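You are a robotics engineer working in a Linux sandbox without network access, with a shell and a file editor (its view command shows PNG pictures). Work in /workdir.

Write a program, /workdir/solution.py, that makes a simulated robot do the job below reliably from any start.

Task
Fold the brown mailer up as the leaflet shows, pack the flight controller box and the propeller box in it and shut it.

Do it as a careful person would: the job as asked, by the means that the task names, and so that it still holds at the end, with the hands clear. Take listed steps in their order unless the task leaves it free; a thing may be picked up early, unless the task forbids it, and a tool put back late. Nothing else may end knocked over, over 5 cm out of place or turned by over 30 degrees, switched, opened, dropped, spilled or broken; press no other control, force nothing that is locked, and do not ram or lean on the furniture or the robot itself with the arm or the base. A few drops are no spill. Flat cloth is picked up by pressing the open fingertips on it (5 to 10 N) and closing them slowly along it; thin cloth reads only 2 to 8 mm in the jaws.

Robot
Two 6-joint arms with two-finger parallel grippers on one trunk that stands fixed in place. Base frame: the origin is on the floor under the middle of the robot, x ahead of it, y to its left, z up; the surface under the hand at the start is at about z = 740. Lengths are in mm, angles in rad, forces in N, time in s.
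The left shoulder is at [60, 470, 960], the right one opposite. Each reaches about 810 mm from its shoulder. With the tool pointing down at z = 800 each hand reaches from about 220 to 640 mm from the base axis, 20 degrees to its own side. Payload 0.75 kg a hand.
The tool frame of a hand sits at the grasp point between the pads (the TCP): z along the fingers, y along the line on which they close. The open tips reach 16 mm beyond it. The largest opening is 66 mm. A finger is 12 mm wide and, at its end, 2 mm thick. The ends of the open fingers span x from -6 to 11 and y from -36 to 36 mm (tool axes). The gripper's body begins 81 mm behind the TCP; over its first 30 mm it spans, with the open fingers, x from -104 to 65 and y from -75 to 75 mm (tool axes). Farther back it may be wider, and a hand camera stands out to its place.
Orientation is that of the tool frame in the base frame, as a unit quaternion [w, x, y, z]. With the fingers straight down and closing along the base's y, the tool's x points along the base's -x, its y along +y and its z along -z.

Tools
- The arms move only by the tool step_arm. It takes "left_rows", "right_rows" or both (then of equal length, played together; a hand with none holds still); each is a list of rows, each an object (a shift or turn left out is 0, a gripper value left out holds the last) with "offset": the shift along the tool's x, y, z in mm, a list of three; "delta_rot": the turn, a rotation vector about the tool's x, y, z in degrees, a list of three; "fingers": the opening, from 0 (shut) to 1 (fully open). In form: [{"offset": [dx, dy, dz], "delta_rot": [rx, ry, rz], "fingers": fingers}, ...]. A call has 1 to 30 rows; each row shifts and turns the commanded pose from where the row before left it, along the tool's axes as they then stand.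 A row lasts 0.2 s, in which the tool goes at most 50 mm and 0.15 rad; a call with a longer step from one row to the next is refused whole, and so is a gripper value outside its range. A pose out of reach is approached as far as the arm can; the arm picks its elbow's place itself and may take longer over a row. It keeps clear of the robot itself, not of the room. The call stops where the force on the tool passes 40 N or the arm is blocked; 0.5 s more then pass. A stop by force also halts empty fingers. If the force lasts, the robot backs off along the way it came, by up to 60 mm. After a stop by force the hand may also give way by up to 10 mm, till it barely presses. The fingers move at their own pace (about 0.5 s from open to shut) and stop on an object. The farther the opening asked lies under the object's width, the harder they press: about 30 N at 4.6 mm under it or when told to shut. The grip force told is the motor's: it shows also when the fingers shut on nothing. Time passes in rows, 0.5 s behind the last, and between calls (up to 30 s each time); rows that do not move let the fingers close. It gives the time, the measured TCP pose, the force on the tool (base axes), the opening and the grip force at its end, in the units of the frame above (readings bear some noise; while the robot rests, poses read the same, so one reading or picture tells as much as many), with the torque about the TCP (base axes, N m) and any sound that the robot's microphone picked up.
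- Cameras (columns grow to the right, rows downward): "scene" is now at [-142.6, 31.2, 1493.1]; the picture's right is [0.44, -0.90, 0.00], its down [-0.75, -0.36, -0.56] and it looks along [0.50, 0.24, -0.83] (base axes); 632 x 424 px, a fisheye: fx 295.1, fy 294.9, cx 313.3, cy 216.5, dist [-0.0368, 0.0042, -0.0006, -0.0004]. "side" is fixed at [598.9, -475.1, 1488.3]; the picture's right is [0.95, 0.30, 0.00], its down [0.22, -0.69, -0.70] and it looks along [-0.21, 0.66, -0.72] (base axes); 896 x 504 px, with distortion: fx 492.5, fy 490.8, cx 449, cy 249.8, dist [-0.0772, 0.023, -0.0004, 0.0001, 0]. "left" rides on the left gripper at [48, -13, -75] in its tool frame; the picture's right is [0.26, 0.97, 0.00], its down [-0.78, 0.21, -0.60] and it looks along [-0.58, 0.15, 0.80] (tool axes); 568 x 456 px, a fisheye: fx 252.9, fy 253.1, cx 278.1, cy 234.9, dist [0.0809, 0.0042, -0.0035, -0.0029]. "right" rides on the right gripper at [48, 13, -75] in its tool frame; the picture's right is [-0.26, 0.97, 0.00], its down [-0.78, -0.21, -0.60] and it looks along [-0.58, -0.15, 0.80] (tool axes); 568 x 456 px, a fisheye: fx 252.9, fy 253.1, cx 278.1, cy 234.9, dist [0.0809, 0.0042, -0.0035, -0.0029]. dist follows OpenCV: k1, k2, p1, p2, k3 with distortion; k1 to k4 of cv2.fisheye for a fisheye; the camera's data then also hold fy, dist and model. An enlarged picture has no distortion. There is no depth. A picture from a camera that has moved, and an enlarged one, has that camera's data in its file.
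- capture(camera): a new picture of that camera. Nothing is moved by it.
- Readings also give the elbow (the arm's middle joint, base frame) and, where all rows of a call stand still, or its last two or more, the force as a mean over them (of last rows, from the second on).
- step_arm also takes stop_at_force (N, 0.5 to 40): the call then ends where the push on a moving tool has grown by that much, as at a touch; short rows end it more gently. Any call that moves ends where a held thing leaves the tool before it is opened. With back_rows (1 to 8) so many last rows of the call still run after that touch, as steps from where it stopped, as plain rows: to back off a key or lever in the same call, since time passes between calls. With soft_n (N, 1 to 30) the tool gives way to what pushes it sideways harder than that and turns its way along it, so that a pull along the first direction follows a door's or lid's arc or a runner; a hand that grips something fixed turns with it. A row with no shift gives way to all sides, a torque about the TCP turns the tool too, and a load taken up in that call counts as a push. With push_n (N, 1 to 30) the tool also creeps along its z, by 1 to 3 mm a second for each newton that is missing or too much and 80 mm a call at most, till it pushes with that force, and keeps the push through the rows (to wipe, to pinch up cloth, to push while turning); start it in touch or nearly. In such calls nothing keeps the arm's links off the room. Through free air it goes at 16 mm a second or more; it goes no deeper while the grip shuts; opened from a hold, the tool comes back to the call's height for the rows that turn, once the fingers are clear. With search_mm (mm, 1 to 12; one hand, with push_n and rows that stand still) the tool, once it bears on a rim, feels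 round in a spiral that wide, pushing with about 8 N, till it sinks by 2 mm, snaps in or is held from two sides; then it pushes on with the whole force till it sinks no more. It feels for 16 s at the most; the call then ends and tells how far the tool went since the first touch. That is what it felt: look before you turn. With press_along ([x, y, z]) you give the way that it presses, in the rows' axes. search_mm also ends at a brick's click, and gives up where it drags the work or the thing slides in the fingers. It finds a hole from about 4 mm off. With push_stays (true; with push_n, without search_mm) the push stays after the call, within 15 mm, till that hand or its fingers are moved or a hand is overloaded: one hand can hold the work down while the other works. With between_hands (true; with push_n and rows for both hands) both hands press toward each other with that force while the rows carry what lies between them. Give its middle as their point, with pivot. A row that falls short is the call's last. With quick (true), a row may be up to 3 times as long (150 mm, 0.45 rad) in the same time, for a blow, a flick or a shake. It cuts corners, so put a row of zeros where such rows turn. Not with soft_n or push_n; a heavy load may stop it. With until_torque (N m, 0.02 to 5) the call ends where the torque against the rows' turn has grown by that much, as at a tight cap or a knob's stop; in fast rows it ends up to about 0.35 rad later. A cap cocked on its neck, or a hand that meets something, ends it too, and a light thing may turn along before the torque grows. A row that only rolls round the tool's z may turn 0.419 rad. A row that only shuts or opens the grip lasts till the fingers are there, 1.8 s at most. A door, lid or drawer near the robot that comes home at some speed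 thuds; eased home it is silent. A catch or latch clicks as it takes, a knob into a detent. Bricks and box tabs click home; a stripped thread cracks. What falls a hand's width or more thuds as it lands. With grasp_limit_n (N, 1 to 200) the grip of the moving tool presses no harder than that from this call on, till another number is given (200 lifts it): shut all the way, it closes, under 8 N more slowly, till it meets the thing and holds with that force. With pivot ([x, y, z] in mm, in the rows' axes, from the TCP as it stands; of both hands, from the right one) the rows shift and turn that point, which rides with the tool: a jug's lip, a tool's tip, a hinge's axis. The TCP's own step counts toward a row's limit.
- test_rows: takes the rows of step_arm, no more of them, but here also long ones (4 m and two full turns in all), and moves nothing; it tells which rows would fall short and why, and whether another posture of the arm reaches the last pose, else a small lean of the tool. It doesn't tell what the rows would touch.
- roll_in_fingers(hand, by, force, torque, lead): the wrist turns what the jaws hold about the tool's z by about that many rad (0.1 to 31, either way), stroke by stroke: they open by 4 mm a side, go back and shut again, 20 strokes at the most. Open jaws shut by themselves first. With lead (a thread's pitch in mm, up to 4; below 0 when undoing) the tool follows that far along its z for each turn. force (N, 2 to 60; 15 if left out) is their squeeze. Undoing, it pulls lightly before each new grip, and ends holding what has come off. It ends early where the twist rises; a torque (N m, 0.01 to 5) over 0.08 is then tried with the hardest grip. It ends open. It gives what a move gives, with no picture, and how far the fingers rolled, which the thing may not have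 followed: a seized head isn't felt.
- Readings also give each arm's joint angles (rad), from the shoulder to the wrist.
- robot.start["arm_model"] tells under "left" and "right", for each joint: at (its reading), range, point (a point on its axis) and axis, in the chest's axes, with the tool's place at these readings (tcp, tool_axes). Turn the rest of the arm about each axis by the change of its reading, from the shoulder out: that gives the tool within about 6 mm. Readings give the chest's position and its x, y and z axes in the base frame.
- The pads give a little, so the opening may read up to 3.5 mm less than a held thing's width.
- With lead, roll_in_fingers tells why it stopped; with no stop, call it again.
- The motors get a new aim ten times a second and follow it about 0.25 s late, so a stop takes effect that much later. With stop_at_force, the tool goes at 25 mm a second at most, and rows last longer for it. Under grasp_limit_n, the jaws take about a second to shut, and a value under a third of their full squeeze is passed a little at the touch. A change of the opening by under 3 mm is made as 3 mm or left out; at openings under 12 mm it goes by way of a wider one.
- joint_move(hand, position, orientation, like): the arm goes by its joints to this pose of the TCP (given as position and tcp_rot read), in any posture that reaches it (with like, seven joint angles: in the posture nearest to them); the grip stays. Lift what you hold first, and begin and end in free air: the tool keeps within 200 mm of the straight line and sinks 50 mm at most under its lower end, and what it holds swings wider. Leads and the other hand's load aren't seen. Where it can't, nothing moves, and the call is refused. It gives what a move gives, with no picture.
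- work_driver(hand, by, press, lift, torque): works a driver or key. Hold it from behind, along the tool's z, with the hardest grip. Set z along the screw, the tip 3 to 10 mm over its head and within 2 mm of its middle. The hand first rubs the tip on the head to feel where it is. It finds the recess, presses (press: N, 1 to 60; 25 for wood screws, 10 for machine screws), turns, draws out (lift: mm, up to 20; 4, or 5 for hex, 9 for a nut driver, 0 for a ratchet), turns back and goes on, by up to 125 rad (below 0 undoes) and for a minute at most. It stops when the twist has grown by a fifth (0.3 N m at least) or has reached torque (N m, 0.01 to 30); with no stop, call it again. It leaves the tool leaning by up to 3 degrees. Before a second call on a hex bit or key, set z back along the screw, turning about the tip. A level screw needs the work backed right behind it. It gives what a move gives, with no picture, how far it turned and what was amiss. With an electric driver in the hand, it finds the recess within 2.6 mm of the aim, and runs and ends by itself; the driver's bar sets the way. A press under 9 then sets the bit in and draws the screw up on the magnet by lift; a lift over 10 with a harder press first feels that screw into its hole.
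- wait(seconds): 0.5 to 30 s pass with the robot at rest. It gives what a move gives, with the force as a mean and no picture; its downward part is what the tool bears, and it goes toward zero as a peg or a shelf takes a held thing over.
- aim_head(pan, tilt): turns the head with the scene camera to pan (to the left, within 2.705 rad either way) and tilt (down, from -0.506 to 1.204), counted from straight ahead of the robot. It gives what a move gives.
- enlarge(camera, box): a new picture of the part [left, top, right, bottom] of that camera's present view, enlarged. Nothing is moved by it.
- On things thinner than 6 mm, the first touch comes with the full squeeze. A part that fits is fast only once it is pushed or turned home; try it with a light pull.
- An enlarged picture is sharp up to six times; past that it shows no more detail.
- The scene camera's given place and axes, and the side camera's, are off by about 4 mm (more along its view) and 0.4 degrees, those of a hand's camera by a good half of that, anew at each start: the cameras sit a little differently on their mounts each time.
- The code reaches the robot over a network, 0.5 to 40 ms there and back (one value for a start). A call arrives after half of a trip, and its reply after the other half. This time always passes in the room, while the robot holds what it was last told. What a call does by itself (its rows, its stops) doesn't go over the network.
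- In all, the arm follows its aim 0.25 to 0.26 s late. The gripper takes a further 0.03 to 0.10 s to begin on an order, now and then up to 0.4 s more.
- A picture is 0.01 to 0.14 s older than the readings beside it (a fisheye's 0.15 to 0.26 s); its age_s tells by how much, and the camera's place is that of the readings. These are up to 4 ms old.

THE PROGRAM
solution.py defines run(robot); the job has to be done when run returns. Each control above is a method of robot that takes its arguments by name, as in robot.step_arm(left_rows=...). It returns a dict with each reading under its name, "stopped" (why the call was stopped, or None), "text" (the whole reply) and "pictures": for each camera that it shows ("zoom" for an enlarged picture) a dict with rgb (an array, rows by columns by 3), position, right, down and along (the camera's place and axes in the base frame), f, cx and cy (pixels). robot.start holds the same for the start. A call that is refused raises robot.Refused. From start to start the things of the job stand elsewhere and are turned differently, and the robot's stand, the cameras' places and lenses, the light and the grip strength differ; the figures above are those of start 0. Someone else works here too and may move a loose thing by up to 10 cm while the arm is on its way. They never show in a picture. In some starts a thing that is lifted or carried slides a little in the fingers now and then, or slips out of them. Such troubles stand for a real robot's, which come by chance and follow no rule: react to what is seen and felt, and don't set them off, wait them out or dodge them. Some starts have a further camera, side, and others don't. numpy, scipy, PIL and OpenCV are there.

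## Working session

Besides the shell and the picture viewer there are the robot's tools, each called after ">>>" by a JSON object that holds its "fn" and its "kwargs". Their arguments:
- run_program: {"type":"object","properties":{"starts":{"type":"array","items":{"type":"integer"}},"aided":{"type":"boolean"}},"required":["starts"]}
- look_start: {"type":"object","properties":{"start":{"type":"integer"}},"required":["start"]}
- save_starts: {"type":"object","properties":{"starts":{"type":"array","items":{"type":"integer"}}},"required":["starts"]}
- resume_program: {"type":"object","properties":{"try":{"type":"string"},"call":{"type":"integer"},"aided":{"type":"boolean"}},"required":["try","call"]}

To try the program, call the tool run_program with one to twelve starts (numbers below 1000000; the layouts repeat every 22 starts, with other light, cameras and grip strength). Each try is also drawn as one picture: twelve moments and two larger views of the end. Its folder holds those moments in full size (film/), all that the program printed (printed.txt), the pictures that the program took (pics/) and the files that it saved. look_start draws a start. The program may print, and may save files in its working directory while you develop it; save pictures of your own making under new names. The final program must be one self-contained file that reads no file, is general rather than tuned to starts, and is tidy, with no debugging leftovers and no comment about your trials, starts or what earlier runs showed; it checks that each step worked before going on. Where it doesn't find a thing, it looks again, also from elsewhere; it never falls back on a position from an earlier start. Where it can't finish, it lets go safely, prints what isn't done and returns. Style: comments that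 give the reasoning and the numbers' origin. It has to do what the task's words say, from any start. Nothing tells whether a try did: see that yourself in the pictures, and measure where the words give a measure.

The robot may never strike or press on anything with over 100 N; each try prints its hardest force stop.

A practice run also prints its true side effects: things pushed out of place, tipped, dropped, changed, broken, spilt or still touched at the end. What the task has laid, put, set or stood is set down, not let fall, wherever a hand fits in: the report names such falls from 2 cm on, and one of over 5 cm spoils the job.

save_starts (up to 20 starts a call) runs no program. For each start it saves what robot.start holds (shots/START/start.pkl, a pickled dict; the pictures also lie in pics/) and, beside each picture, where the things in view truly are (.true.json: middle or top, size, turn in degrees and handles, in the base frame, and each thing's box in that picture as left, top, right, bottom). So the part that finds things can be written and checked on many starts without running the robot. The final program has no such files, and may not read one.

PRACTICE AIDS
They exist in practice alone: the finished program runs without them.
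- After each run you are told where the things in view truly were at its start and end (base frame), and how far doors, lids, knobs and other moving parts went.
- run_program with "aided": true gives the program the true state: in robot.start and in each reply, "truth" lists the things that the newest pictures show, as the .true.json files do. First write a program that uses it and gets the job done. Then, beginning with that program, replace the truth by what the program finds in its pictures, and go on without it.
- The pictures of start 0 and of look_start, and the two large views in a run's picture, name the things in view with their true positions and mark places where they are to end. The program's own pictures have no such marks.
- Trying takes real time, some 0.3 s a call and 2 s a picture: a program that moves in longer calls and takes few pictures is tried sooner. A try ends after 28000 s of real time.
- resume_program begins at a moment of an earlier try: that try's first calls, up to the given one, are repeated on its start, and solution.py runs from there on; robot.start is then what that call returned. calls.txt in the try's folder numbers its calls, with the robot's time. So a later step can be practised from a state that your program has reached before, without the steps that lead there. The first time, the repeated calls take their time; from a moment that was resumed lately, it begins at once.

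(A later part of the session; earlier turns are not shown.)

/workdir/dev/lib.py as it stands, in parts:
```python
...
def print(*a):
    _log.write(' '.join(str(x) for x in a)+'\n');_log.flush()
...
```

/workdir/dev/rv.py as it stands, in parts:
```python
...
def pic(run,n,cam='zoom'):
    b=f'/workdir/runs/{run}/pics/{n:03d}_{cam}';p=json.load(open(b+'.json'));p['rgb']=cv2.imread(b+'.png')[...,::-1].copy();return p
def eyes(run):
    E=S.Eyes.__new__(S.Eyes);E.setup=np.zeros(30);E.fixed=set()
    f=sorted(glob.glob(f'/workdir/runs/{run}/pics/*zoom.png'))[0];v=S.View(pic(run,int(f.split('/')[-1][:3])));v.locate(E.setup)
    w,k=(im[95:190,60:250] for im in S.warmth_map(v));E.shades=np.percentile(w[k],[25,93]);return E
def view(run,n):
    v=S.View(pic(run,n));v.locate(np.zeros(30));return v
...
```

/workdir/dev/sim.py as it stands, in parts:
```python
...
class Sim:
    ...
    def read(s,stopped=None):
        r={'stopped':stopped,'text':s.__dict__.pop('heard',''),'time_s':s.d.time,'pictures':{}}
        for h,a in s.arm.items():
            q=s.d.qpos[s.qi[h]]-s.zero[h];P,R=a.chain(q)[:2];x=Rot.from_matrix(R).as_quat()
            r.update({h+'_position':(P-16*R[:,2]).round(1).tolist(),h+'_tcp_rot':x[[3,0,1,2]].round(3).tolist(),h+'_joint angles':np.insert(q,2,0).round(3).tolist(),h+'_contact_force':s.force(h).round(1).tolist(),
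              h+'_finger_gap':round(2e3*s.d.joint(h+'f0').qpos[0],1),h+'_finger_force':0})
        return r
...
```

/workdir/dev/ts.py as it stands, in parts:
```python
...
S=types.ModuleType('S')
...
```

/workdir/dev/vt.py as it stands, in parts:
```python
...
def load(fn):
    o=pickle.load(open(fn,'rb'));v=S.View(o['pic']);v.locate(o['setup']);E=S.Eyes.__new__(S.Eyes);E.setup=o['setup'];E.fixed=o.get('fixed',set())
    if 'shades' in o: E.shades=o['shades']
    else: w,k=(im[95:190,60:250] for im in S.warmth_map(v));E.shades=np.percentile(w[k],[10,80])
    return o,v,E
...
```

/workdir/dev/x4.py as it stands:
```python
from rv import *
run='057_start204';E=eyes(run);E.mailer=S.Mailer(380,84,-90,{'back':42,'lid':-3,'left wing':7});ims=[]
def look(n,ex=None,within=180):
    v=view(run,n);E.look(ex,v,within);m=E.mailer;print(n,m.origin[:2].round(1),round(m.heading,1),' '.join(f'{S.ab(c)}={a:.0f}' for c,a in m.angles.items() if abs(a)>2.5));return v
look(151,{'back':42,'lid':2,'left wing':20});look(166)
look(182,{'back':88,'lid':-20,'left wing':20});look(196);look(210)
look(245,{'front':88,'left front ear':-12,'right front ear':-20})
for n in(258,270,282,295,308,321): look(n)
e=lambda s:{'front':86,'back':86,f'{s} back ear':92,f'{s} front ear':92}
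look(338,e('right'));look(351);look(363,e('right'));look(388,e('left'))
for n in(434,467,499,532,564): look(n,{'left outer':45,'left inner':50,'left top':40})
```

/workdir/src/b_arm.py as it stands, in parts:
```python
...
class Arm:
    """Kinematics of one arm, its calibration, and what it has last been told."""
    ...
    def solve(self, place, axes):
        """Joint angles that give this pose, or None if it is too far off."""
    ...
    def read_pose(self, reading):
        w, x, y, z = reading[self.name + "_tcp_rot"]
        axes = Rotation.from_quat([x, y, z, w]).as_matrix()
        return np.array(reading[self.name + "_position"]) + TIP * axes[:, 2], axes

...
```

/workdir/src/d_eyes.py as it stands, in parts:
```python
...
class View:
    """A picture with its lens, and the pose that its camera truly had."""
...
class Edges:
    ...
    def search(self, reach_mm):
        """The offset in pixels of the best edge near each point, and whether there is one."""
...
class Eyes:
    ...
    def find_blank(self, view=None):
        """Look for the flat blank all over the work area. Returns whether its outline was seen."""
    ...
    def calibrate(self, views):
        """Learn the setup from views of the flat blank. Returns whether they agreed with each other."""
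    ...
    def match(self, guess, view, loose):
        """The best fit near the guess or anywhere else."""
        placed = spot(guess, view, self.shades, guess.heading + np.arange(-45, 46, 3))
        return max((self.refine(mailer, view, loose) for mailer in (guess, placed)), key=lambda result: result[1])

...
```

```bash
cd /workdir && ls runs/057_start204/pics | grep -E 'left|right' | grep png | tr '\n' ' '; cat runs/057_start204/pics/$(ls runs/057_start204/pics | grep left.json | head -1); echo; for d in runs/054_start* runs/052_start* runs/056_start*; do grep -a '^calibrate' $d/log.txt | cut -c1-160; done | head -40
```

```text
000_left.png 000_right.png 010_left.png 011_right.png 016_left.png 017_right.png 023_left.png 024_right.png 028_left.png 029_right.png 033_left.png 034_right.png 037_left.png 038_right.png 046_right.png 100_left.png {"position": [387.1, 349.6, 1076.1], "right": [-0.2514, 0.9679, 0.0107], "down": [0.7884, 0.1983, 0.5824], "along": [0.5616, 0.1548, -0.8128], "f": 252.9, "cx": 278.1, "cy": 234.9, "fy": 253.1, "dist": [0.0809, 0.0042, -0.0035, -0.0029], "model": "fisheye", "age_s": 0.179}
calibrate 0.82 [335.6 105.4 740. ] -94.29 [ -8.8  -4.9   9.4   6.  -23.7 -29.3] [-11.9  -2.7   5.1  32.1 -22.  -58.2]
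calibrate 0.8 [356.7 131.2 740. ] -120.68 [-8.8 -4.1  8.1  7.3 15.5 17.6] [-27.8   6.6 -15.7  88.   52.1 -11.1]
calibrate 0.8 [361.2 110.5 740. ] -112.27 [  3.4   1.4  -2.3   3.  -14.9  27.6] [-41.7   1.1  -3.7  93.5  28.8 -26.1]
calibrate 0.8 [408.3  88.6 740. ] -27.86 [  7.8   2.3  -2.7  -1.8 -27.   77.8] [-14.   -3.5   5.3  20.6   0.6 -10.3]
calibrate 0.79 [357.5 130.2 740. ] -120.75 [-7.6 -4.4  8.2  7.7 16.2 27.2] [-27.6   4.7 -12.   87.6  51.8 -13.7]
calibrate 0.81 [329.1 148.8 740. ] -61.91 [ 3.9  1.2 -0.8  1.8 -2.8  1.8] [-0.4  5.1 -4.  -5.7 15.4  0.2]
calibrate 0.83 [370.7  78.7 740. ] -61.0 [ 17.   -0.7   5.1 -36.3 -19.7 -35.6] [ 15.3  12.5 -16.5 -47.   21.3  -8.2]
calibrate 0.79 [335.5 110.7 740. ] -120.52 [-22.8   0.3  -0.4  45.9 -24.5 -54.7] [ 27.2  10.9 -13.2 -57.9 -57.4 -19.5]
calibrate 0.81 [404.7 250.4 740. ] -167.14 [-9.9  2.5 -5.4 13.  23.5 36.1] [-11.    0.4   3.7  39.9 -15.8  12.7]
calibrate 0.81 [395.4 133.  740. ] -87.84 [ 12.3  12.1 -21.5 -12.9  -2.  -11.1] [-20.    1.3  -2.9  38.2  11.8 -40.7]
calibrate 0.79 [396.5 171.3 740. ] -132.78 [ -6.3  -2.3   0.8  45.9 -45.3 -26.2] [-15.8   3.2  -5.6  10.7  16.4 -61.6]
calibrate 0.84 [372.2 110.1 740. ] -113.98 [ 11.1  -0.9   5.1 -46.5 -32.2 -69.8] [-16.4   2.2 -11.6  60.1 -10.5  47.4]
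calibrate 0.81 [335.5 105.3 740. ] -94.29 [ -8.6  -5.3   9.9   6.1 -24.  -29.4] [-11.7  -2.9   5.6  31.9 -22.4 -57.7]
calibrate 0.79 [356.7 129.9 740. ] -120.69 [-6.9 -1.8  5.4  7.9 16.  19.3] [-28.5   2.7 -10.4  87.2  51.3 -10.6]
calibrate 0.83 [368.9 162.9 740. ] -70.14 [-32.   -0.1   0.5  51.3  38.7  79.1] [ 27.5   7.5   0.3 -57.9 -32.8 -15.9]
calibrate 0.82 [361.  110.2 740. ] -112.26 [  3.9   1.   -2.    3.5 -14.9  28. ] [-42.3   0.2  -2.9  94.   29.6 -27.5]
calibrate 0.81 [404.4 129.8 740. ] -45.08 [ 13.7  -2.6   3.5 -18.3 -39.3  44.7] [-18.1   2.   -2.2  25.4   6.8   0.4]
calibrate 0.81 [371.5 187.4 740. ] -94.18 [ -0.3   0.8  -3.2   4.2  26.5 -19.2] [  7.2   4.7  -2.9 -15.9  12.3  -9.4]
calibrate 0.79 [344.5 133.4 740. ] -82.47 [-42.   -5.6   4.5  84.5  22.9  13.5] [ -4.1  -1.8  -2.2  43.6 -24.6 -43.3]
calibrate 0.82 [361.1 214.4 740. ] -66.8 [ -5.6  -6.1  10.4  15.9 -13.4  16. ] [  9.9   2.1   1.3 -26.1 -13.3   0.2]
calibrate 0.81 [387.2 179.9 740. ] -46.27 [ 18.5   0.8   0.3 -56.1 -23.9  34.4] [-21.    3.9  -6.4  43.9  11.6  -3.9]
calibrate 0.81 [363.1 171.9 740. ] -64.43 [ -6.9  -6.5  10.8  19.7 -25.8  19.2] [ 12.8   8.8  -6.5 -42.4  -3.7  11.4]
calibrate 0.83 [372.4 110.2 740. ] -114.0 [ 11.1  -0.    4.5 -46.3 -32.2 -70.2] [-16.5   1.6 -11.2  59.9 -10.4  47.5]
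calibrate 0.82 [361.3 134.6 740. ] -79.52 [ 15.8   1.4  -1.5 -37.7 -42.3 -14.5] [  5.9  10.8 -14.9 -20.2 -21.6  59.2]
calibrate 0.79 [335.3 105.7 740. ] -94.24 [ -9.   -6.2  10.9   6.1 -24.1 -29. ] [-11.2  -1.3   3.3  31.6 -21.3 -57.9]
calibrate 0.8 [396.9 173.1 740. ] -132.72 [ -7.4  -3.2   3.9  45.4 -46.1 -22.4] [-14.9   5.8  -9.3  12.3  16.8 -64. ]
calibrate 0.82 [353.3 113.  740. ] -110.88 [ 16.4   5.6  -4.6 -66.8  -3.5   5.3] [ -6.5   5.3 -13.9  36.1  -1.9  30.2]
calibrate 0.81 [329.1 149.2 740. ] -61.82 [ 3.8  0.8 -0.4  0.6 -2.1  3.9] [-0.4  4.5 -3.6 -5.6 14.2  4.9]
calibrate 0.84 [371.3  77.9 740. ] -60.96 [ 16.5  -1.9   5.6 -35.5 -19.7 -36.2] [ 15.   11.1 -14.9 -48.   21.3 -10.1]
calibrate 0.82 [404.8 128.9 740. ] -45.13 [ 13.6  -0.2  -0.4 -18.  -37.8  40.6] [-19.3   2.5  -2.8  24.4   7.   -1.4]
calibrate 0.81 [334.4 110.3 740. ] -120.51 [-22.5  -0.3   0.4  45.6 -24.5 -52.6] [ 28.    9.7 -11.5 -57.7 -57.9 -24.4]
calibrate 0.76 [344.  134.3 740. ] -82.45 [-42.4  -2.2   3.7  83.6  25.4  23.1] [ -1.1   1.   -5.2  44.1 -23.1 -46.1]
calibrate 0.8 [409.6  89.6 740. ] -27.89 [  5.7   1.7  -1.6  -1.9 -27.6  78. ] [-13.7  -1.5   1.9  19.9   1.7 -15.7]
calibrate 0.81 [353.1 112.3 740. ] -110.95 [ 18.2   7.   -6.9 -66.5  -3.1   7.3] [ -6.8   5.9 -13.4  36.2  -1.6  32.1]
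calibrate 0.8 [387.5 180.2 740. ] -46.24 [ 17.6   0.7   0.1 -56.6 -23.9  35.2] [-21.    4.8  -7.5  44.   11.4  -4.1]
calibrate 0.79 [405.3 250.4 740. ] -167.19 [-10.    3.8  -7.2  12.6  23.8  36.4] [-11.4   1.5   2.3  39.8 -15.5  13. ]
```

```bash
cd /workdir/dev && cat >> rv.py <<'EOF'
import pickle,os
from scipy.spatial.transform import Rotation
def reading_for(st,arm,p):
    """the reading that goes with a hand picture"""
    p0=st['pictures'][arm.name];tip0,ax0=arm.read_pose(st);A=lambda p:np.array([p['right'],p['down'],p['along']]).T
    U,_,V=np.linalg.svd(A(p)@A(p0).T@ax0);ax=U@V
    tip=np.array(p['position'])-ax@ax0.T@(np.array(p0['position'])-tip0)
    q=arm.solve(tip,ax);x,y,z,w=Rotation.from_matrix(ax).as_quat()
    return {arm.name+'_position':tip-S.TIP*ax[:,2],arm.name+'_tcp_rot':[w,x,y,z],arm.name+'_joint angles':np.insert(q,2,0)}
def calibrated(run):
    st=pickle.load(open(f'/workdir/shots/{run.split("start")[1]}/start.pkl','rb'));E=eyes(run)
    E.hands=types.SimpleNamespace(left=S.Arm('left',st),right=S.Arm('right',st));E.weight=np.diag(S.SETUP_SPREAD**-2.)
    fs=sorted(os.listdir(f'/workdir/runs/{run}/pics'));z=[int(f[:3]) for f in fs if f.endswith('zoom.png')]
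    E.find_blank(view(run,z[0]));views=[view(run,z[1])]
    for f in [f for f in fs if f.endswith(('left.png','right.png')) and int(f[:3])>0][:12]:
        arm=getattr(E.hands,f[4:-4]);p=pic(run,int(f[:3]),arm.name);views.append(S.View(p,arm,reading_for(st,arm,p)))
    old=S.trace;S.trace=print;E.calibrate(views);S.trace=old;return E
EOF
sed -i "s/E=eyes(run);E.mailer/E=calibrated(run);print(E.setup[24:]*[1,1,1,1e3,1e3,1e3]);E.mailer/; s/v=view(run,n);E.look/v=view(run,n);v.locate(E.setup);E.look/" x4.py && python3 x4.py; sed -n '/-- raising the back/,$p' ../runs/054_start6/log.txt | grep -aE '^(look|align|lag|--| +true)' | cut -c1-130 | head -50
```

```text
calibrate 0.8262967430639324 [373.1 110.9 740. ] -114.01460151020686 [  9.2  -1.8   6.7 -46.6 -33.  -68.8] [-15.8   4.3 -14.8  60.2  -9.4  45. ]
[ 3.   5.5  1.   7.6 -7.2 -3.4]
151 [379.  84.] -94.9 back=40 LW=25
166 [383.4  84.8] -92.4 back=40 LW=27
182 [382.1  89. ] -92.3 back=90 lid=-30 LW=5
196 [381.4  91.9] -91.5 back=90 lid=-30 LW=4
210 [376.2  88.6] -90.8 back=89 lid=-30 LW=4
245 [381.6  87.5] -96.6 front=88 back=86 lid=-31 LFE=-16 LW=3 RFE=-22
258 [381.1  89.9] -92.8 front=88 back=86 lid=-30 LFE=-16 LW=4 RFE=-22
270 [382.7  92.9] -92.6 front=88 back=85 lid=-30 LFE=-16 LW=4 RFE=-22
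282 [379.   90.3] -91.5 front=88 back=85 lid=-29 LFE=-16 LW=4 RFE=-22
295 [379.2  92.2] -91.3 front=88 back=85 lid=-29 LFE=-16 LW=4 RFE=-22
308 [379.2  92.5] -90.9 front=88 back=85 lid=-29 LFE=-16 LW=4 RFE=-22
321 [374.9  88.8] -90.4 front=88 back=84 lid=-29 LFE=-15 LW=5 RFE=-22
338 [374.5  92.6] -90.6 front=74 back=80 lid=-29 LFE=-16 LW=4 RFE=94 RBE=76
351 [373.6  90.1] -90.4 front=74 back=79 lid=-29 LFE=-16 LW=5 RFE=94 RBE=76
363 [374.   92.3] -90.2 front=74 back=80 lid=-29 LFE=-16 LW=5 RFE=94 RBE=95
388 [373.5  91.7] -90.5 front=88 back=93 lid=-30 LFE=94 LBE=95 LW=5 RFE=94 RBE=95
434 [370.   90.4] -91.3 front=88 back=91 lid=-30 LFE=94 LBE=95 LO=49 LT=58 LI=51 LW=6 RFE=94 RBE=95
467 [370.8  92.1] -91.5 front=87 back=90 lid=-30 LFE=93 LBE=95 LO=49 LT=55 LI=55 LW=6 RFE=95 RBE=95
499 [373.4  95. ] -92.0 front=85 back=89 lid=-31 LFE=93 LBE=95 LO=49 LT=56 LI=55 LW=7 RFE=94 RBE=95
532 [371.6  94. ] -91.6 front=84 back=89 lid=-31 LFE=91 LBE=95 LO=49 LT=56 LI=56 LW=7 RFE=94 RBE=94
564 [369.   94.9] -92.0 front=85 back=86 lid=-30 LFE=91 LBE=95 LO=49 LT=61 LI=51 LW=6 RFE=94 RBE=94
-- raising the back wall
align [4.6 2.5 0. ] 4.63
lag [-7.9 -0.5  0. ] [ 5.7 -0.5  0. ]
lag [-6.4 -0.8  0. ] [ 0.5 -0.8  0. ]
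lag [-2.8  0.1  0. ] [-0.6  0.1  0. ]
lag [-0.3  0.2  0. ] [-2.2  0.2  0. ]
look 0.72 [381.  80.] -91.48 back=40 
      true M[375.0, 76.0] -91.0 
align [2.9 4.  0. ] 1.48
look 0.71 [378.8  79.9] -91.04 back=86 lid=-33 
      true M[374.0, 76.0] -91.0 LBE=-27 RBE=-42
-- raising the front wall
align [-6.8  4.1  0. ] 1.04
look 0.69 [377.6  79.2] -90.88 back=86 lid=-34 LFE=14 
      true M[374.0, 75.0] -91.0 back=86 lid=-33 LFE=17 RBE=-42
look 0.68 [380.5  77.9] -93.22 front=88 back=85 lid=-32 LFE=-17 RFE=-20 
      true M[377.0, 74.0] -93.0 LFE=-16 RFE=-19 RBE=-42
-- folding the right ears in
align [-8.5  6.1  0. ] 3.22
lag [-14.5   3.6   0. ] [-2.5  3.6  0. ]
lag [-2.8  1.2  0. ] [-2.4  1.2  0. ]
lag [0.2 0.6 0. ] [-2.4  0.6  0. ]
look 0.65 [374.8  82.5] -89.8 front=88 back=85 lid=-32 LFE=-18 LW=3 RFE=-19 
      true M[370.0, 78.0] -90.0 RFE=-19
align [-2.8  1.5  0. ] -0.2
look 0.66 [373.3  85.2] -89.95 front=69 back=79 lid=-33 LFE=-16 RFE=94 RBE=74 
      true M[368.0, 80.0] -90.0 LFE=-16 LBE=-28 RBE=72
-- folding the right ears in
align [-1.3 -1.2  0. ] -0.05
look 0.68 [372.8  85.9] -89.57 front=69 back=79 lid=-33 LFE=-16 LW=3 RFE=95 RBE=95 
      true M[368.0, 82.0] -89.0 LFE=-16 LBE=-29
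-- folding the left ears in
align [-0.8 -1.9  0. ] -0.43
look 0.73 [374.   82.9] -90.82 front=88 back=93 lid=-29 LFE=95 LBE=96 LW=4 RFE=94 RBE=95 
      true M[370.0, 79.0] -91.0 LW=3 RFE=94 RBE=98
-- locking the left side wall
align [-2.   1.1  0. ] 0.82
look 0.72 [374.4  82.1] -91.01 front=86 back=92 lid=-29 LFE=99 LBE=95 LI=16 LW=4 RFE=93 RBE=95 
      true M[370.0, 78.0] -91.0 front=89 back=92 lid=-29 LFE=96 LBE=94 LT=4 LI=12 RFE=94 RBE=98
look 0.73 [370.5  81.4] -90.32 front=86 back=92 lid=-30 LFE=90 LBE=90 LO=89 LT=81 LI=99 LW=4 RFE=95 RBE=95 
      true M[366.0, 77.0] -90.0 LFE=90 LBE=90 LO=90 LT=82 LI=98 LW=3 RFE=94
-- locking the right side wall
align [1.5 2.6 0. ] 0.32
look 0.71 [370.5  85.2] -90.06 front=89 back=90 lid=-26 LFE=90 LBE=90 LO=90 LT=81 LI=99 LW=4 RFE=94 RBE=93 
      true M[366.0, 81.0] -90.0 front=88 back=91 LFE=90 LBE=90 LO=90 LT=82 LI=98 RFE=94
look 0.68 [371.1  86.2] -89.9 front=89 back=90 lid=-26 LFE=90 LBE=90 LO=90 LT=81 LI=99 LW=5 RFE=93 RBE=94 RI=16 
      true M[367.0, 81.0] -90.0 front=88 back=91 LFE=90 LBE=90 LO=90 LT=82 LI=98 RFE=94 RT=3 RI=11
look 0.71 [367.8  86.3] -90.88 front=89 back=90 lid=-26 LFE=90 LBE=90 LO=90 LT=81 LI=99 LW=6 RFE=90 RBE=90 RO=89 RT=81 RI=99 
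      true M[363.0, 82.0] -91.0 LFE=90 LO=90 LT=82 LI=98 LW=3 RFE=90 RBE=90 RO=90 RT=82 RI=98
-- flight controller box True 0
```

```bash
cd /workdir && cat dev/rollstat.py; for d in runs/054_start* runs/052_start* runs/050_start*; do python3 - $d <<'EOF'
import sys,re
t=open(sys.argv[1]+'/log.txt',errors='ignore').read()
out=[]
for part in t.split('-- locking the ')[1:]:
    part=part.split('\n-- ')[0];s=part[0].upper();o=s+':'
    for l in part.split('\n'):
        m=re.match(r'\[(126|190|232|265|down)\]',l)
        if m:
            g=lambda k,d:(re.search(rf' {s}{k}=(-?\d+)',l) or [0,d])[1]
            o+=f" {m[1][:3]}({g('T','~')},{g('I','~')})"
        if 'click' in l and 'SOUND' in l: o+=' *'
        if l.startswith('SNAG'): o+=' SNAG'
    out.append(o)
print(sys.argv[1][5:].replace('_start',':'),' | '.join(out))
EOF
done
```

```text
import sys,re,glob
for d in sorted(glob.glob(f'/workdir/runs/{sys.argv[1]}_*')):
    side=None;out=''
    for l in open(d+'/log.txt'):
        m=re.match(r'-- locking the (l|r)',l)
        if m: side=m[1].upper();out+=f'\n{d[-7:]:8}{side} '
        elif l.startswith('-- '): side=None
        if not side: continue
        m=re.match(r'\[(126|190|232|265|down)\]',l)
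        if m:
            g=lambda k,dflt:(re.search(rf' {side}{k}=(-?\d+)',l) or [0,dflt])[1]
            tip=re.search(rf'\| {side.lower()} \[([^\]]*)\]',l)[1].split()
            out+=f"{m[1]}:{g('T','.')}/{g('I','.')}"+(f"@{','.join(tip)}" if m[1] in('232','265','down') else '')+'  '
        if 'click' in l and 'SOUND' in l: out+='C'*l.count('click')+' '
    print(out,end='')
print()
054:10 L: 126(12,28) 190(64,38) 232(98,47) 265(69,109) * dow(~,~) | R: 126(9,32) 190(66,40) 232(98,48) 265(70,105) * dow(~,~)
054:11 L: 126(12,27) 190(63,37) 232(89,55) 265(71,104) * dow(~,~) | R: 126(18,14) 190(~,16) 232(99,41) 265(~,~) * dow(~,~)
054:17 L: 126(20,14) 190(70,31) 232(96,51) 265(73,~) * dow(~,~) | R: 126(21,15) 190(84,14) 232(99,44) 265(71,103) * dow(~,~)
054:23 L: 126(26,10) 190(70,30) 232(98,47) 265(69,109) * dow(~,~) | R: 126(20,14) 190(~,15) 232(99,45) 265(74,~) * dow(~,~)
054:33 L: 126(18,17) 190(72,27) 232(98,48) 265(73,~) * dow(~,~) | R: 126(18,15) 190(~,17) 232(99,44) 265(71,103) * dow(~,~)
054:36 L: 126(25,9) 190(69,34) 232(98,49) 265(70,105) * dow(~,~) | R: 126(18,17) 190(~,19) 232(99,44) 265(70,108) * dow(~,~)
054:38 L: 126(22,14) 190(70,35) 232(98,48) 265(75,96) * dow(~,~) | R: 126(18,17) 190(~,17) 232(99,46) 265(76,95) * dow(~,~)
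054:41 L: 126(22,12) 190(69,30) 232(98,48) 265(71,104) * dow(~,~) | R: 126(23,12) 190(89,12) 232(99,45) 265(74,~) * dow(~,~)
054:42 L: 126(21,14) 190(69,30) 232(~,67) 265(70,107) dow(73,107) dow(77,103) * dow(~,~) | R: 126(22,12) 190(89,12) 232(99,46) 265(74,~) * dow(~,~)
054:47 L: 126(20,18) 190(68,33) 232(~,66) 265(70,108) dow(79,101) * dow(~,~) | R: 126(22,10) 190(~,11) 232(99,40) 265(74,~) * dow(~,~)
054:56 L: 126(22,10) 190(86,11) 232(99,45) 265(74,~) * dow(~,~) | R: 126(22,12) 190(86,11) 232(99,44) 265(70,107) * dow(~,~)
054:6 L: 126(14,25) 190(69,36) 232(98,49) 265(73,~) * dow(~,~) | R: 126(14,24) 190(74,30) 232(98,44) 265(72,101) * dow(~,~)
052:10 L: 126(16,22) 190(74,28) 232(99,45) 265(75,97) * dow(~,~) | R: 126(17,21) 190(76,24) 232(99,45) 265(73,~) * dow(~,~)
052:11 
052:15 L: 126(28,8) 190(71,29) 232(98,48) 265(74,~) * dow(~,~) | R: 126(14,24) 190(74,30) 232(98,48) 265(74,~) * dow(~,~)
052:17 
052:18 L: 126(23,12) 190(70,36) 232(98,50) 265(70,106) * dow(~,~) | R: 126(23,12) 190(88,13) 232(99,44) 265(70,108) * dow(~,~)
052:2 L: 126(24,8) 190(71,29) 232(98,47) 265(70,107) * dow(~,~) | R: 126(25,12) 190(87,14) 232(99,46) 265(70,105) * dow(~,~)
052:21 L: 126(22,14) 190(69,31) 232(98,49) 265(73,~) * dow(~,~) | R: 126(13,23) 190(75,28) 232(99,44) 265(75,97) * dow(~,~)
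052:27 L: 126(22,13) 190(69,32) 232(97,50) 265(~,~) * dow(~,~) | R: 126(24,12) 190(89,11) 232(99,44) 265(74,~) * dow(~,~)
052:31 L: 126(25,14) 190(89,17) 232(99,48) 265(70,106) * dow(~,~) | R: 126(16,21) 190(76,26) 232(99,43) 265(74,~) * dow(~,~)
052:4 L: 126(13,24) 190(67,36) 232(87,60) 265(70,105) dow(~,~) * | R: 126(21,13) 190(85,14) 232(99,44) 265(70,105) * dow(~,~)
052:6 L: 126(24,11) 190(68,32) 232(83,65) 265(71,104) * dow(~,~) | R: 126(12,28) 190(71,36) 232(98,47) 265(73,~) * dow(~,~)
052:8 L: 126(21,14) 190(70,34) 232(98,48) 265(74,~) * dow(~,~) | R: 126(22,12) 190(88,11) 232(99,42) 265(72,102) * dow(~,~)
050:0 L: 126(27,9) 190(~,12) SNAG | L: 190(86,19) 232(99,43) 265(72,~) * dow(~,~) | R: 126(10,25) 190(~,31) 232(98,49) 265(70,107) * dow(~,~)
050:1 L: 126(22,15) 190(85,20) 232(98,47) * 265(~,~) dow(~,~) | R: 126(15,21) 190(~,26) 232(99,45) 265(69,109) * dow(~,~)
050:12 L: 126(24,12) 190(78,18) 232(99,45) 265(69,109) * dow(~,~) | R: 126(8,35) 190(25,86) 232(20,124) 265(44,126) dow(60,119) dow(60,120) dow(60,119) SNAG | R: 190(33,71) 232(44,107) 265(52,124) dow(61,119) dow(60,119) dow(61,119) SNAG | R: 190(34,71) 232(46,108) 265(54,124) dow(61,119) dow(61,119) dow(61,119) SNAG | R: 190(34,71) 232(44,104) 265(52,124) dow(61,119) dow(61,119) dow(61,119) SNAG
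050:13 L: 126(14,26) 190(64,37) 232(98,48) 265(71,103) * dow(~,~) | R: 126(25,10) 190(91,14) 232(99,45) 265(70,106) * dow(~,~)
050:14 L: 126(16,22) 190(74,26) 232(99,46) 265(75,96) * dow(~,~) | R: 126(21,12) 190(87,15) 232(99,43) 265(73,~) * dow(~,~)
050:16 L: 126(23,12) 190(92,15) 232(98,48) 265(71,103) * dow(~,~) | R: 126(15,23) 190(~,25) 232(99,46) 265(72,102) * dow(~,~)
050:19 L: 126(22,13) 190(78,15) 232(99,45) 265(75,96) * dow(~,~) | R: 126(21,13) 190(88,14) 232(99,44) 265(71,103) * dow(~,~)
050:20 L: 126(13,26) 190(72,35) 232(98,48) 265(73,~) * dow(~,~) | R: 126(14,24) 190(~,27) 232(99,47) 265(~,101) * dow(~,~)
050:3 L: 126(13,26) 190(68,37) 232(98,47) 265(74,97) * dow(~,~) | R: 126(13,21) 190(75,28) 232(99,43) 265(75,97) * dow(~,~)
050:5 L: 126(23,11) 190(93,13) 232(98,50) 265(73,~) * dow(~,~) | R: 126(23,14) 190(94,14) 232(99,44) 265(72,101) * dow(~,~)
050:7 L: 126(12,26) 190(70,36) 232(98,48) 265(70,106) * dow(~,~) | R: 126(25,10) 190(88,14) 232(99,43) 265(78,101) * dow(~,~)
050:9 L: 126(24,10) 190(90,12) 232(99,47) 265(69,109) * dow(~,~) | R: 126(17,20) 190(79,27) 232(99,42) 265(84,83) * dow(~,~)
```

```bash
cd /workdir && for d in runs/054_start{6,10,17,42,47,56} runs/052_start{4,6,31} runs/050_start{16,5,13}; do python3 - $d <<'EOF'
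import sys,re
t=open(sys.argv[1]+'/log.txt',errors='ignore').read()
for part in t.split('-- locking the ')[1:]:
    part=part.split('\n-- ')[0];s=part[0].upper();o=s+':'
    for l in part.split('\n'):
        m=re.match(r'\[(190|232)\]',l)
        if m:
            g=lambda k,d:(re.search(rf' {s}{k}=(-?\d+)',l) or [0,d])[1]
            tip=re.search(rf'\| {s.lower()} (.*?g\d+)',l)[1]
            o+=f" {m[1][:3]}(O{g('O','~')},{g('T','~')},{g('I','~')}) {tip} "+(re.search(r' t\d+',l)[0])
    print(sys.argv[1][5:].replace('_start',':'),re.sub(' +',' ',o))
EOF
done; diff <(sed -n '/def roll_side(/,/def roll_sides/p' runs/050_start5/solution.py) <(sed -n '/def roll_side(/,/def roll_sides/p' src/f_fold.py)
```

```text
054:6 L: 190(O~,69,36) [83 2 57] e[ 4 1 -2] F[ 0 -1 5] g45 t0 232(O~,98,49) [79 4 26] e[ 4 3 -0] F[ 1 -2 3] g42 t0
054:6 R: 190(O~,74,30) [82 2 56] e[ 3 1 -3] F[ 3 -2 4] g45 t0 232(O~,98,44) [77 4 26] e[2 4 0] F[ 3 -1 2] g43 t0
054:10 L: 190(O~,64,38) [82 4 59] e[ 3 4 -0] F[1 2 4] g45 t0 232(O~,98,47) [78 7 27] e[3 6 1] F[ 3 -2 4] g42 t0
054:10 R: 190(O~,66,40) [81 4 56] e[ 2 3 -2] F[ 4 -2 4] g45 t0 232(O~,98,48) [77 6 24] e[ 2 5 -2] F[ 4 -3 3] g42 t0
054:17 L: 190(O~,70,31) [83 2 58] e[ 4 2 -1] F[ 1 -0 7] g45 t0 232(O~,96,51) [78 3 24] e[ 3 2 -2] F[ 1 -2 3] g42 t0
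054:17 R: 190(O~,84,14) [81 4 59] e[ 2 3 -0] F[ 7 -3 4] g46 t0 232(O~,99,44) [76 5 27] e[1 5 1] F[ 5 -2 3] g43 t0
054:42 L: 190(O~,69,30) [83 5 59] e[4 4 0] F[2 1 5] g45 t0 232(O88,~,67) [79 4 26] e[ 4 3 -0] F[ 2 -2 3] g42 t0
054:42 R: 190(O~,89,12) [82 3 56] e[ 3 3 -3] F[ 5 -1 4] g45 t0 232(O~,99,46) [77 5 26] e[ 2 5 -0] F[ 4 -2 3] g43 t0
054:47 L: 190(O~,68,33) [82 3 59] e[3 2 0] F[ 2 -0 5] g45 t0 232(O88,~,66) [78 2 28] e[3 2 1] F[ 3 -2 3] g42 t0
054:47 R: 190(O~,~,11) [80 4 58] e[ 1 3 -0] F[ 5 -3 4] g45 t0 232(O~,99,40) [75 7 26] e[-0 6 0] F[ 4 -2 3] g43 t0
054:56 L: 190(O~,86,11) [81 4 58] e[ 2 3 -1] F[1 1 3] g45 t0 232(O~,99,45) [76 5 26] e[ 1 4 -0] F[ 2 -2 3] g43 t0
054:56 R: 190(O~,86,11) [81 3 57] e[ 2 3 -2] F[ 6 -5 4] g45 t0 232(O~,99,44) [77 5 25] e[ 2 4 -1] F[ 6 -3 3] g42 t0
052:4 L: 190(O~,67,36) [80 4 58] e[ 1 3 -1] F[-0 2 6] g45 t0 232(O88,87,60) [78 4 24] e[ 3 3 -2] F[ 3 -2 2] g42 t0
052:4 R: 190(O~,85,14) [81 3 56] e[ 2 2 -3] F[ 6 -2 2] g45 t0 232(O~,99,44) [77 5 25] e[ 2 4 -1] F[ 4 -2 3] g43 t0
052:6 L: 190(O~,68,32) [83 3 59] e[ 4 2 -0] F[1 1 6] g46 t0 232(O88,83,65) [79 4 25] e[ 4 3 -1] F[ 3 -2 3] g43 t0
052:6 R: 190(O~,71,36) [82 3 55] e[ 3 2 -3] F[ 4 -2 2] g45 t0 232(O~,98,47) [78 5 24] e[ 3 4 -2] F[ 5 -2 3] g42 t0
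052:31 L: 190(O~,89,17) [83 4 56] e[ 4 3 -3] F[1 1 3] g45 t0 232(O~,99,48) [78 7 25] e[ 3 6 -1] F[ 2 -2 2] g42 t0
052:31 R: 190(O~,76,26) [83 4 57] e[ 4 3 -2] F[ 5 -3 4] g45 t0 232(O~,99,43) [78 7 27] e[3 6 1] F[ 4 -3 4] g43 t0
050:16 L: 190(O88,92,15) [88 3 58] e[ 4 2 -4] F[-2 2 0] g36 t0 232(O~,98,48) [80 8 25] e[ 5 7 -1] F[ 1 -3 3] g43 t0
050:16 R: 190(O~,~,25) [85 1 56] e[ 1 0 -5] F[ 4 -4 5] g36 t0 232(O~,99,46) [78 7 25] e[ 3 6 -1] F[ 3 -2 4] g43 t0
050:5 L: 190(O86,93,13) [89 0 58] e[ 6 -0 -3] F[0 1 3] g36 t0 232(O~,98,50) [80 4 24] e[ 4 3 -2] F[ 2 -3 4] g42 t0
050:5 R: 190(O~,94,14) [86 3 56] e[ 3 2 -6] F[ 5 -3 4] g36 t0 232(O~,99,44) [77 7 23] e[ 2 6 -3] F[ 5 -3 3] g42 t0
050:13 L: 190(O87,64,37) [84 1 63] e[1 1 1] F[-1 1 3] g36 t0 232(O~,98,48) [79 7 28] e[4 6 2] F[ 1 -2 3] g43 t0
050:13 R: 190(O~,91,14) [85 1 56] e[ 2 -0 -6] F[ 5 -3 4] g36 t0 232(O~,99,45) [78 7 24] e[ 3 6 -2] F[ 4 -2 3] g41 t0
16c16,17
<             force = load * (1.2 if outer < 90 else CREASE_MOMENT * 108 / radius) * vec(-sin(angle), 0, cos(angle))
---
>             lever = radius + np.interp(angle, (190, 220), (INNER_X - TOP_X, 0))
>             force = load * (1.2 if outer < 90 else CREASE_MOMENT * 108 / lever) * vec(-sin(angle), 0, cos(angle))
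19a21,26
>         def bent():
>             return self.mailer.angles[arm.name + " inner"] + self.mailer.angles[arm.name + " top"]
> 
>         # The wall's top has two creases, and the first to give goes on giving. A finger that starts close to
>         # them and slides away from them loads the outer one more, which has to be folded first.
>         radii = {70: (28,), 115: (16,), 190: (31,), 232: (51,), 265: (35,)}
26c33
<                 if self.mailer.angles[arm.name + " inner"] + self.mailer.angles[arm.name + " top"] > 8:
---
>                 if bent() > 8:
34,39c41,52
<         # Now the inner finger rolls it, while the outer one keeps the outer wall from springing back.
<         self.go(arm, [self.at(arm, (x, 0, z), stances[65], OPEN, finger=1) for x, z in ((235, 130), (235, 80), (200, 78))], 20, free=True)
<         radii = {70: (36,), 130: (24,), 190: (22,), 232: (51,), 265: (35,)}
<         self.go(arm, [pose(angle, 1, *blend(angle, radii)) for angle in range(70, 191, 10)], 9)
<         check("190")
<         self.go(arm, [pose(angle, 1, *blend(angle, radii)) for angle in range(197, 233, 7)], 5)
---
>         if bent() > 70:
>             # A rolled wall has sprung open again. The outer finger stands it up, and the hand turns about that finger.
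>             self.go(arm, [self.at(arm, (x, 0, z), SPATULA, OPEN, finger=-1) for x, z in ((235, 100), (175, 32))], 20, free=True)
>             self.go(arm, [self.at(arm, (x, 0, z), SPATULA, OPEN, finger=-1) for x, z in ((120, 31), (104, 36), (94, 44))]
>                     + [self.at(arm, (95, 0, 44), (-8, 40, -90), 40, finger=-1)], 9)
>             self.go(arm, [pose(angle, 1, radius) for angle, radius in ((220, 33), (226, 42), (232, 51))], 5)
>         else:
>             # Now the inner finger rolls it, while the outer one keeps the outer wall from springing back.
>             self.go(arm, [self.at(arm, (x, 0, z), stances[65], OPEN, finger=1) for x, z in ((235, 130), (235, 80), (200, 78))], 20, free=True)
>             self.go(arm, [pose(angle, 1, *blend(angle, radii)) for angle in range(70, 191, 10)], 9)
>             check("190")
>             self.go(arm, [pose(angle, 1, *blend(angle, radii)) for angle in range(197, 233, 7)], 5)
47c60
<         for push in (14, 18, 22):
---
>         for push in (14, 20, 26):
```

```bash
cd /workdir; ls; wc -l src/* solution.py; cmp solution.py bak/final_b.py && echo same; diff -rq src bak/src_final_b
```

```text
__pycache__
bak
dev
pics
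runs
shots
solution.py
src
start0
view
     7 src/_head.txt
    71 src/a_geom.py
   230 src/b_arm.py
    95 src/c_card.py
   336 src/d_eyes.py
    66 src/d_find.py
   239 src/e_work.py
   297 src/f_fold.py
   206 src/f_pack.py
   177 src/g_lid.py
    27 src/z_run.py
  1699 solution.py
  3450 total
same
```

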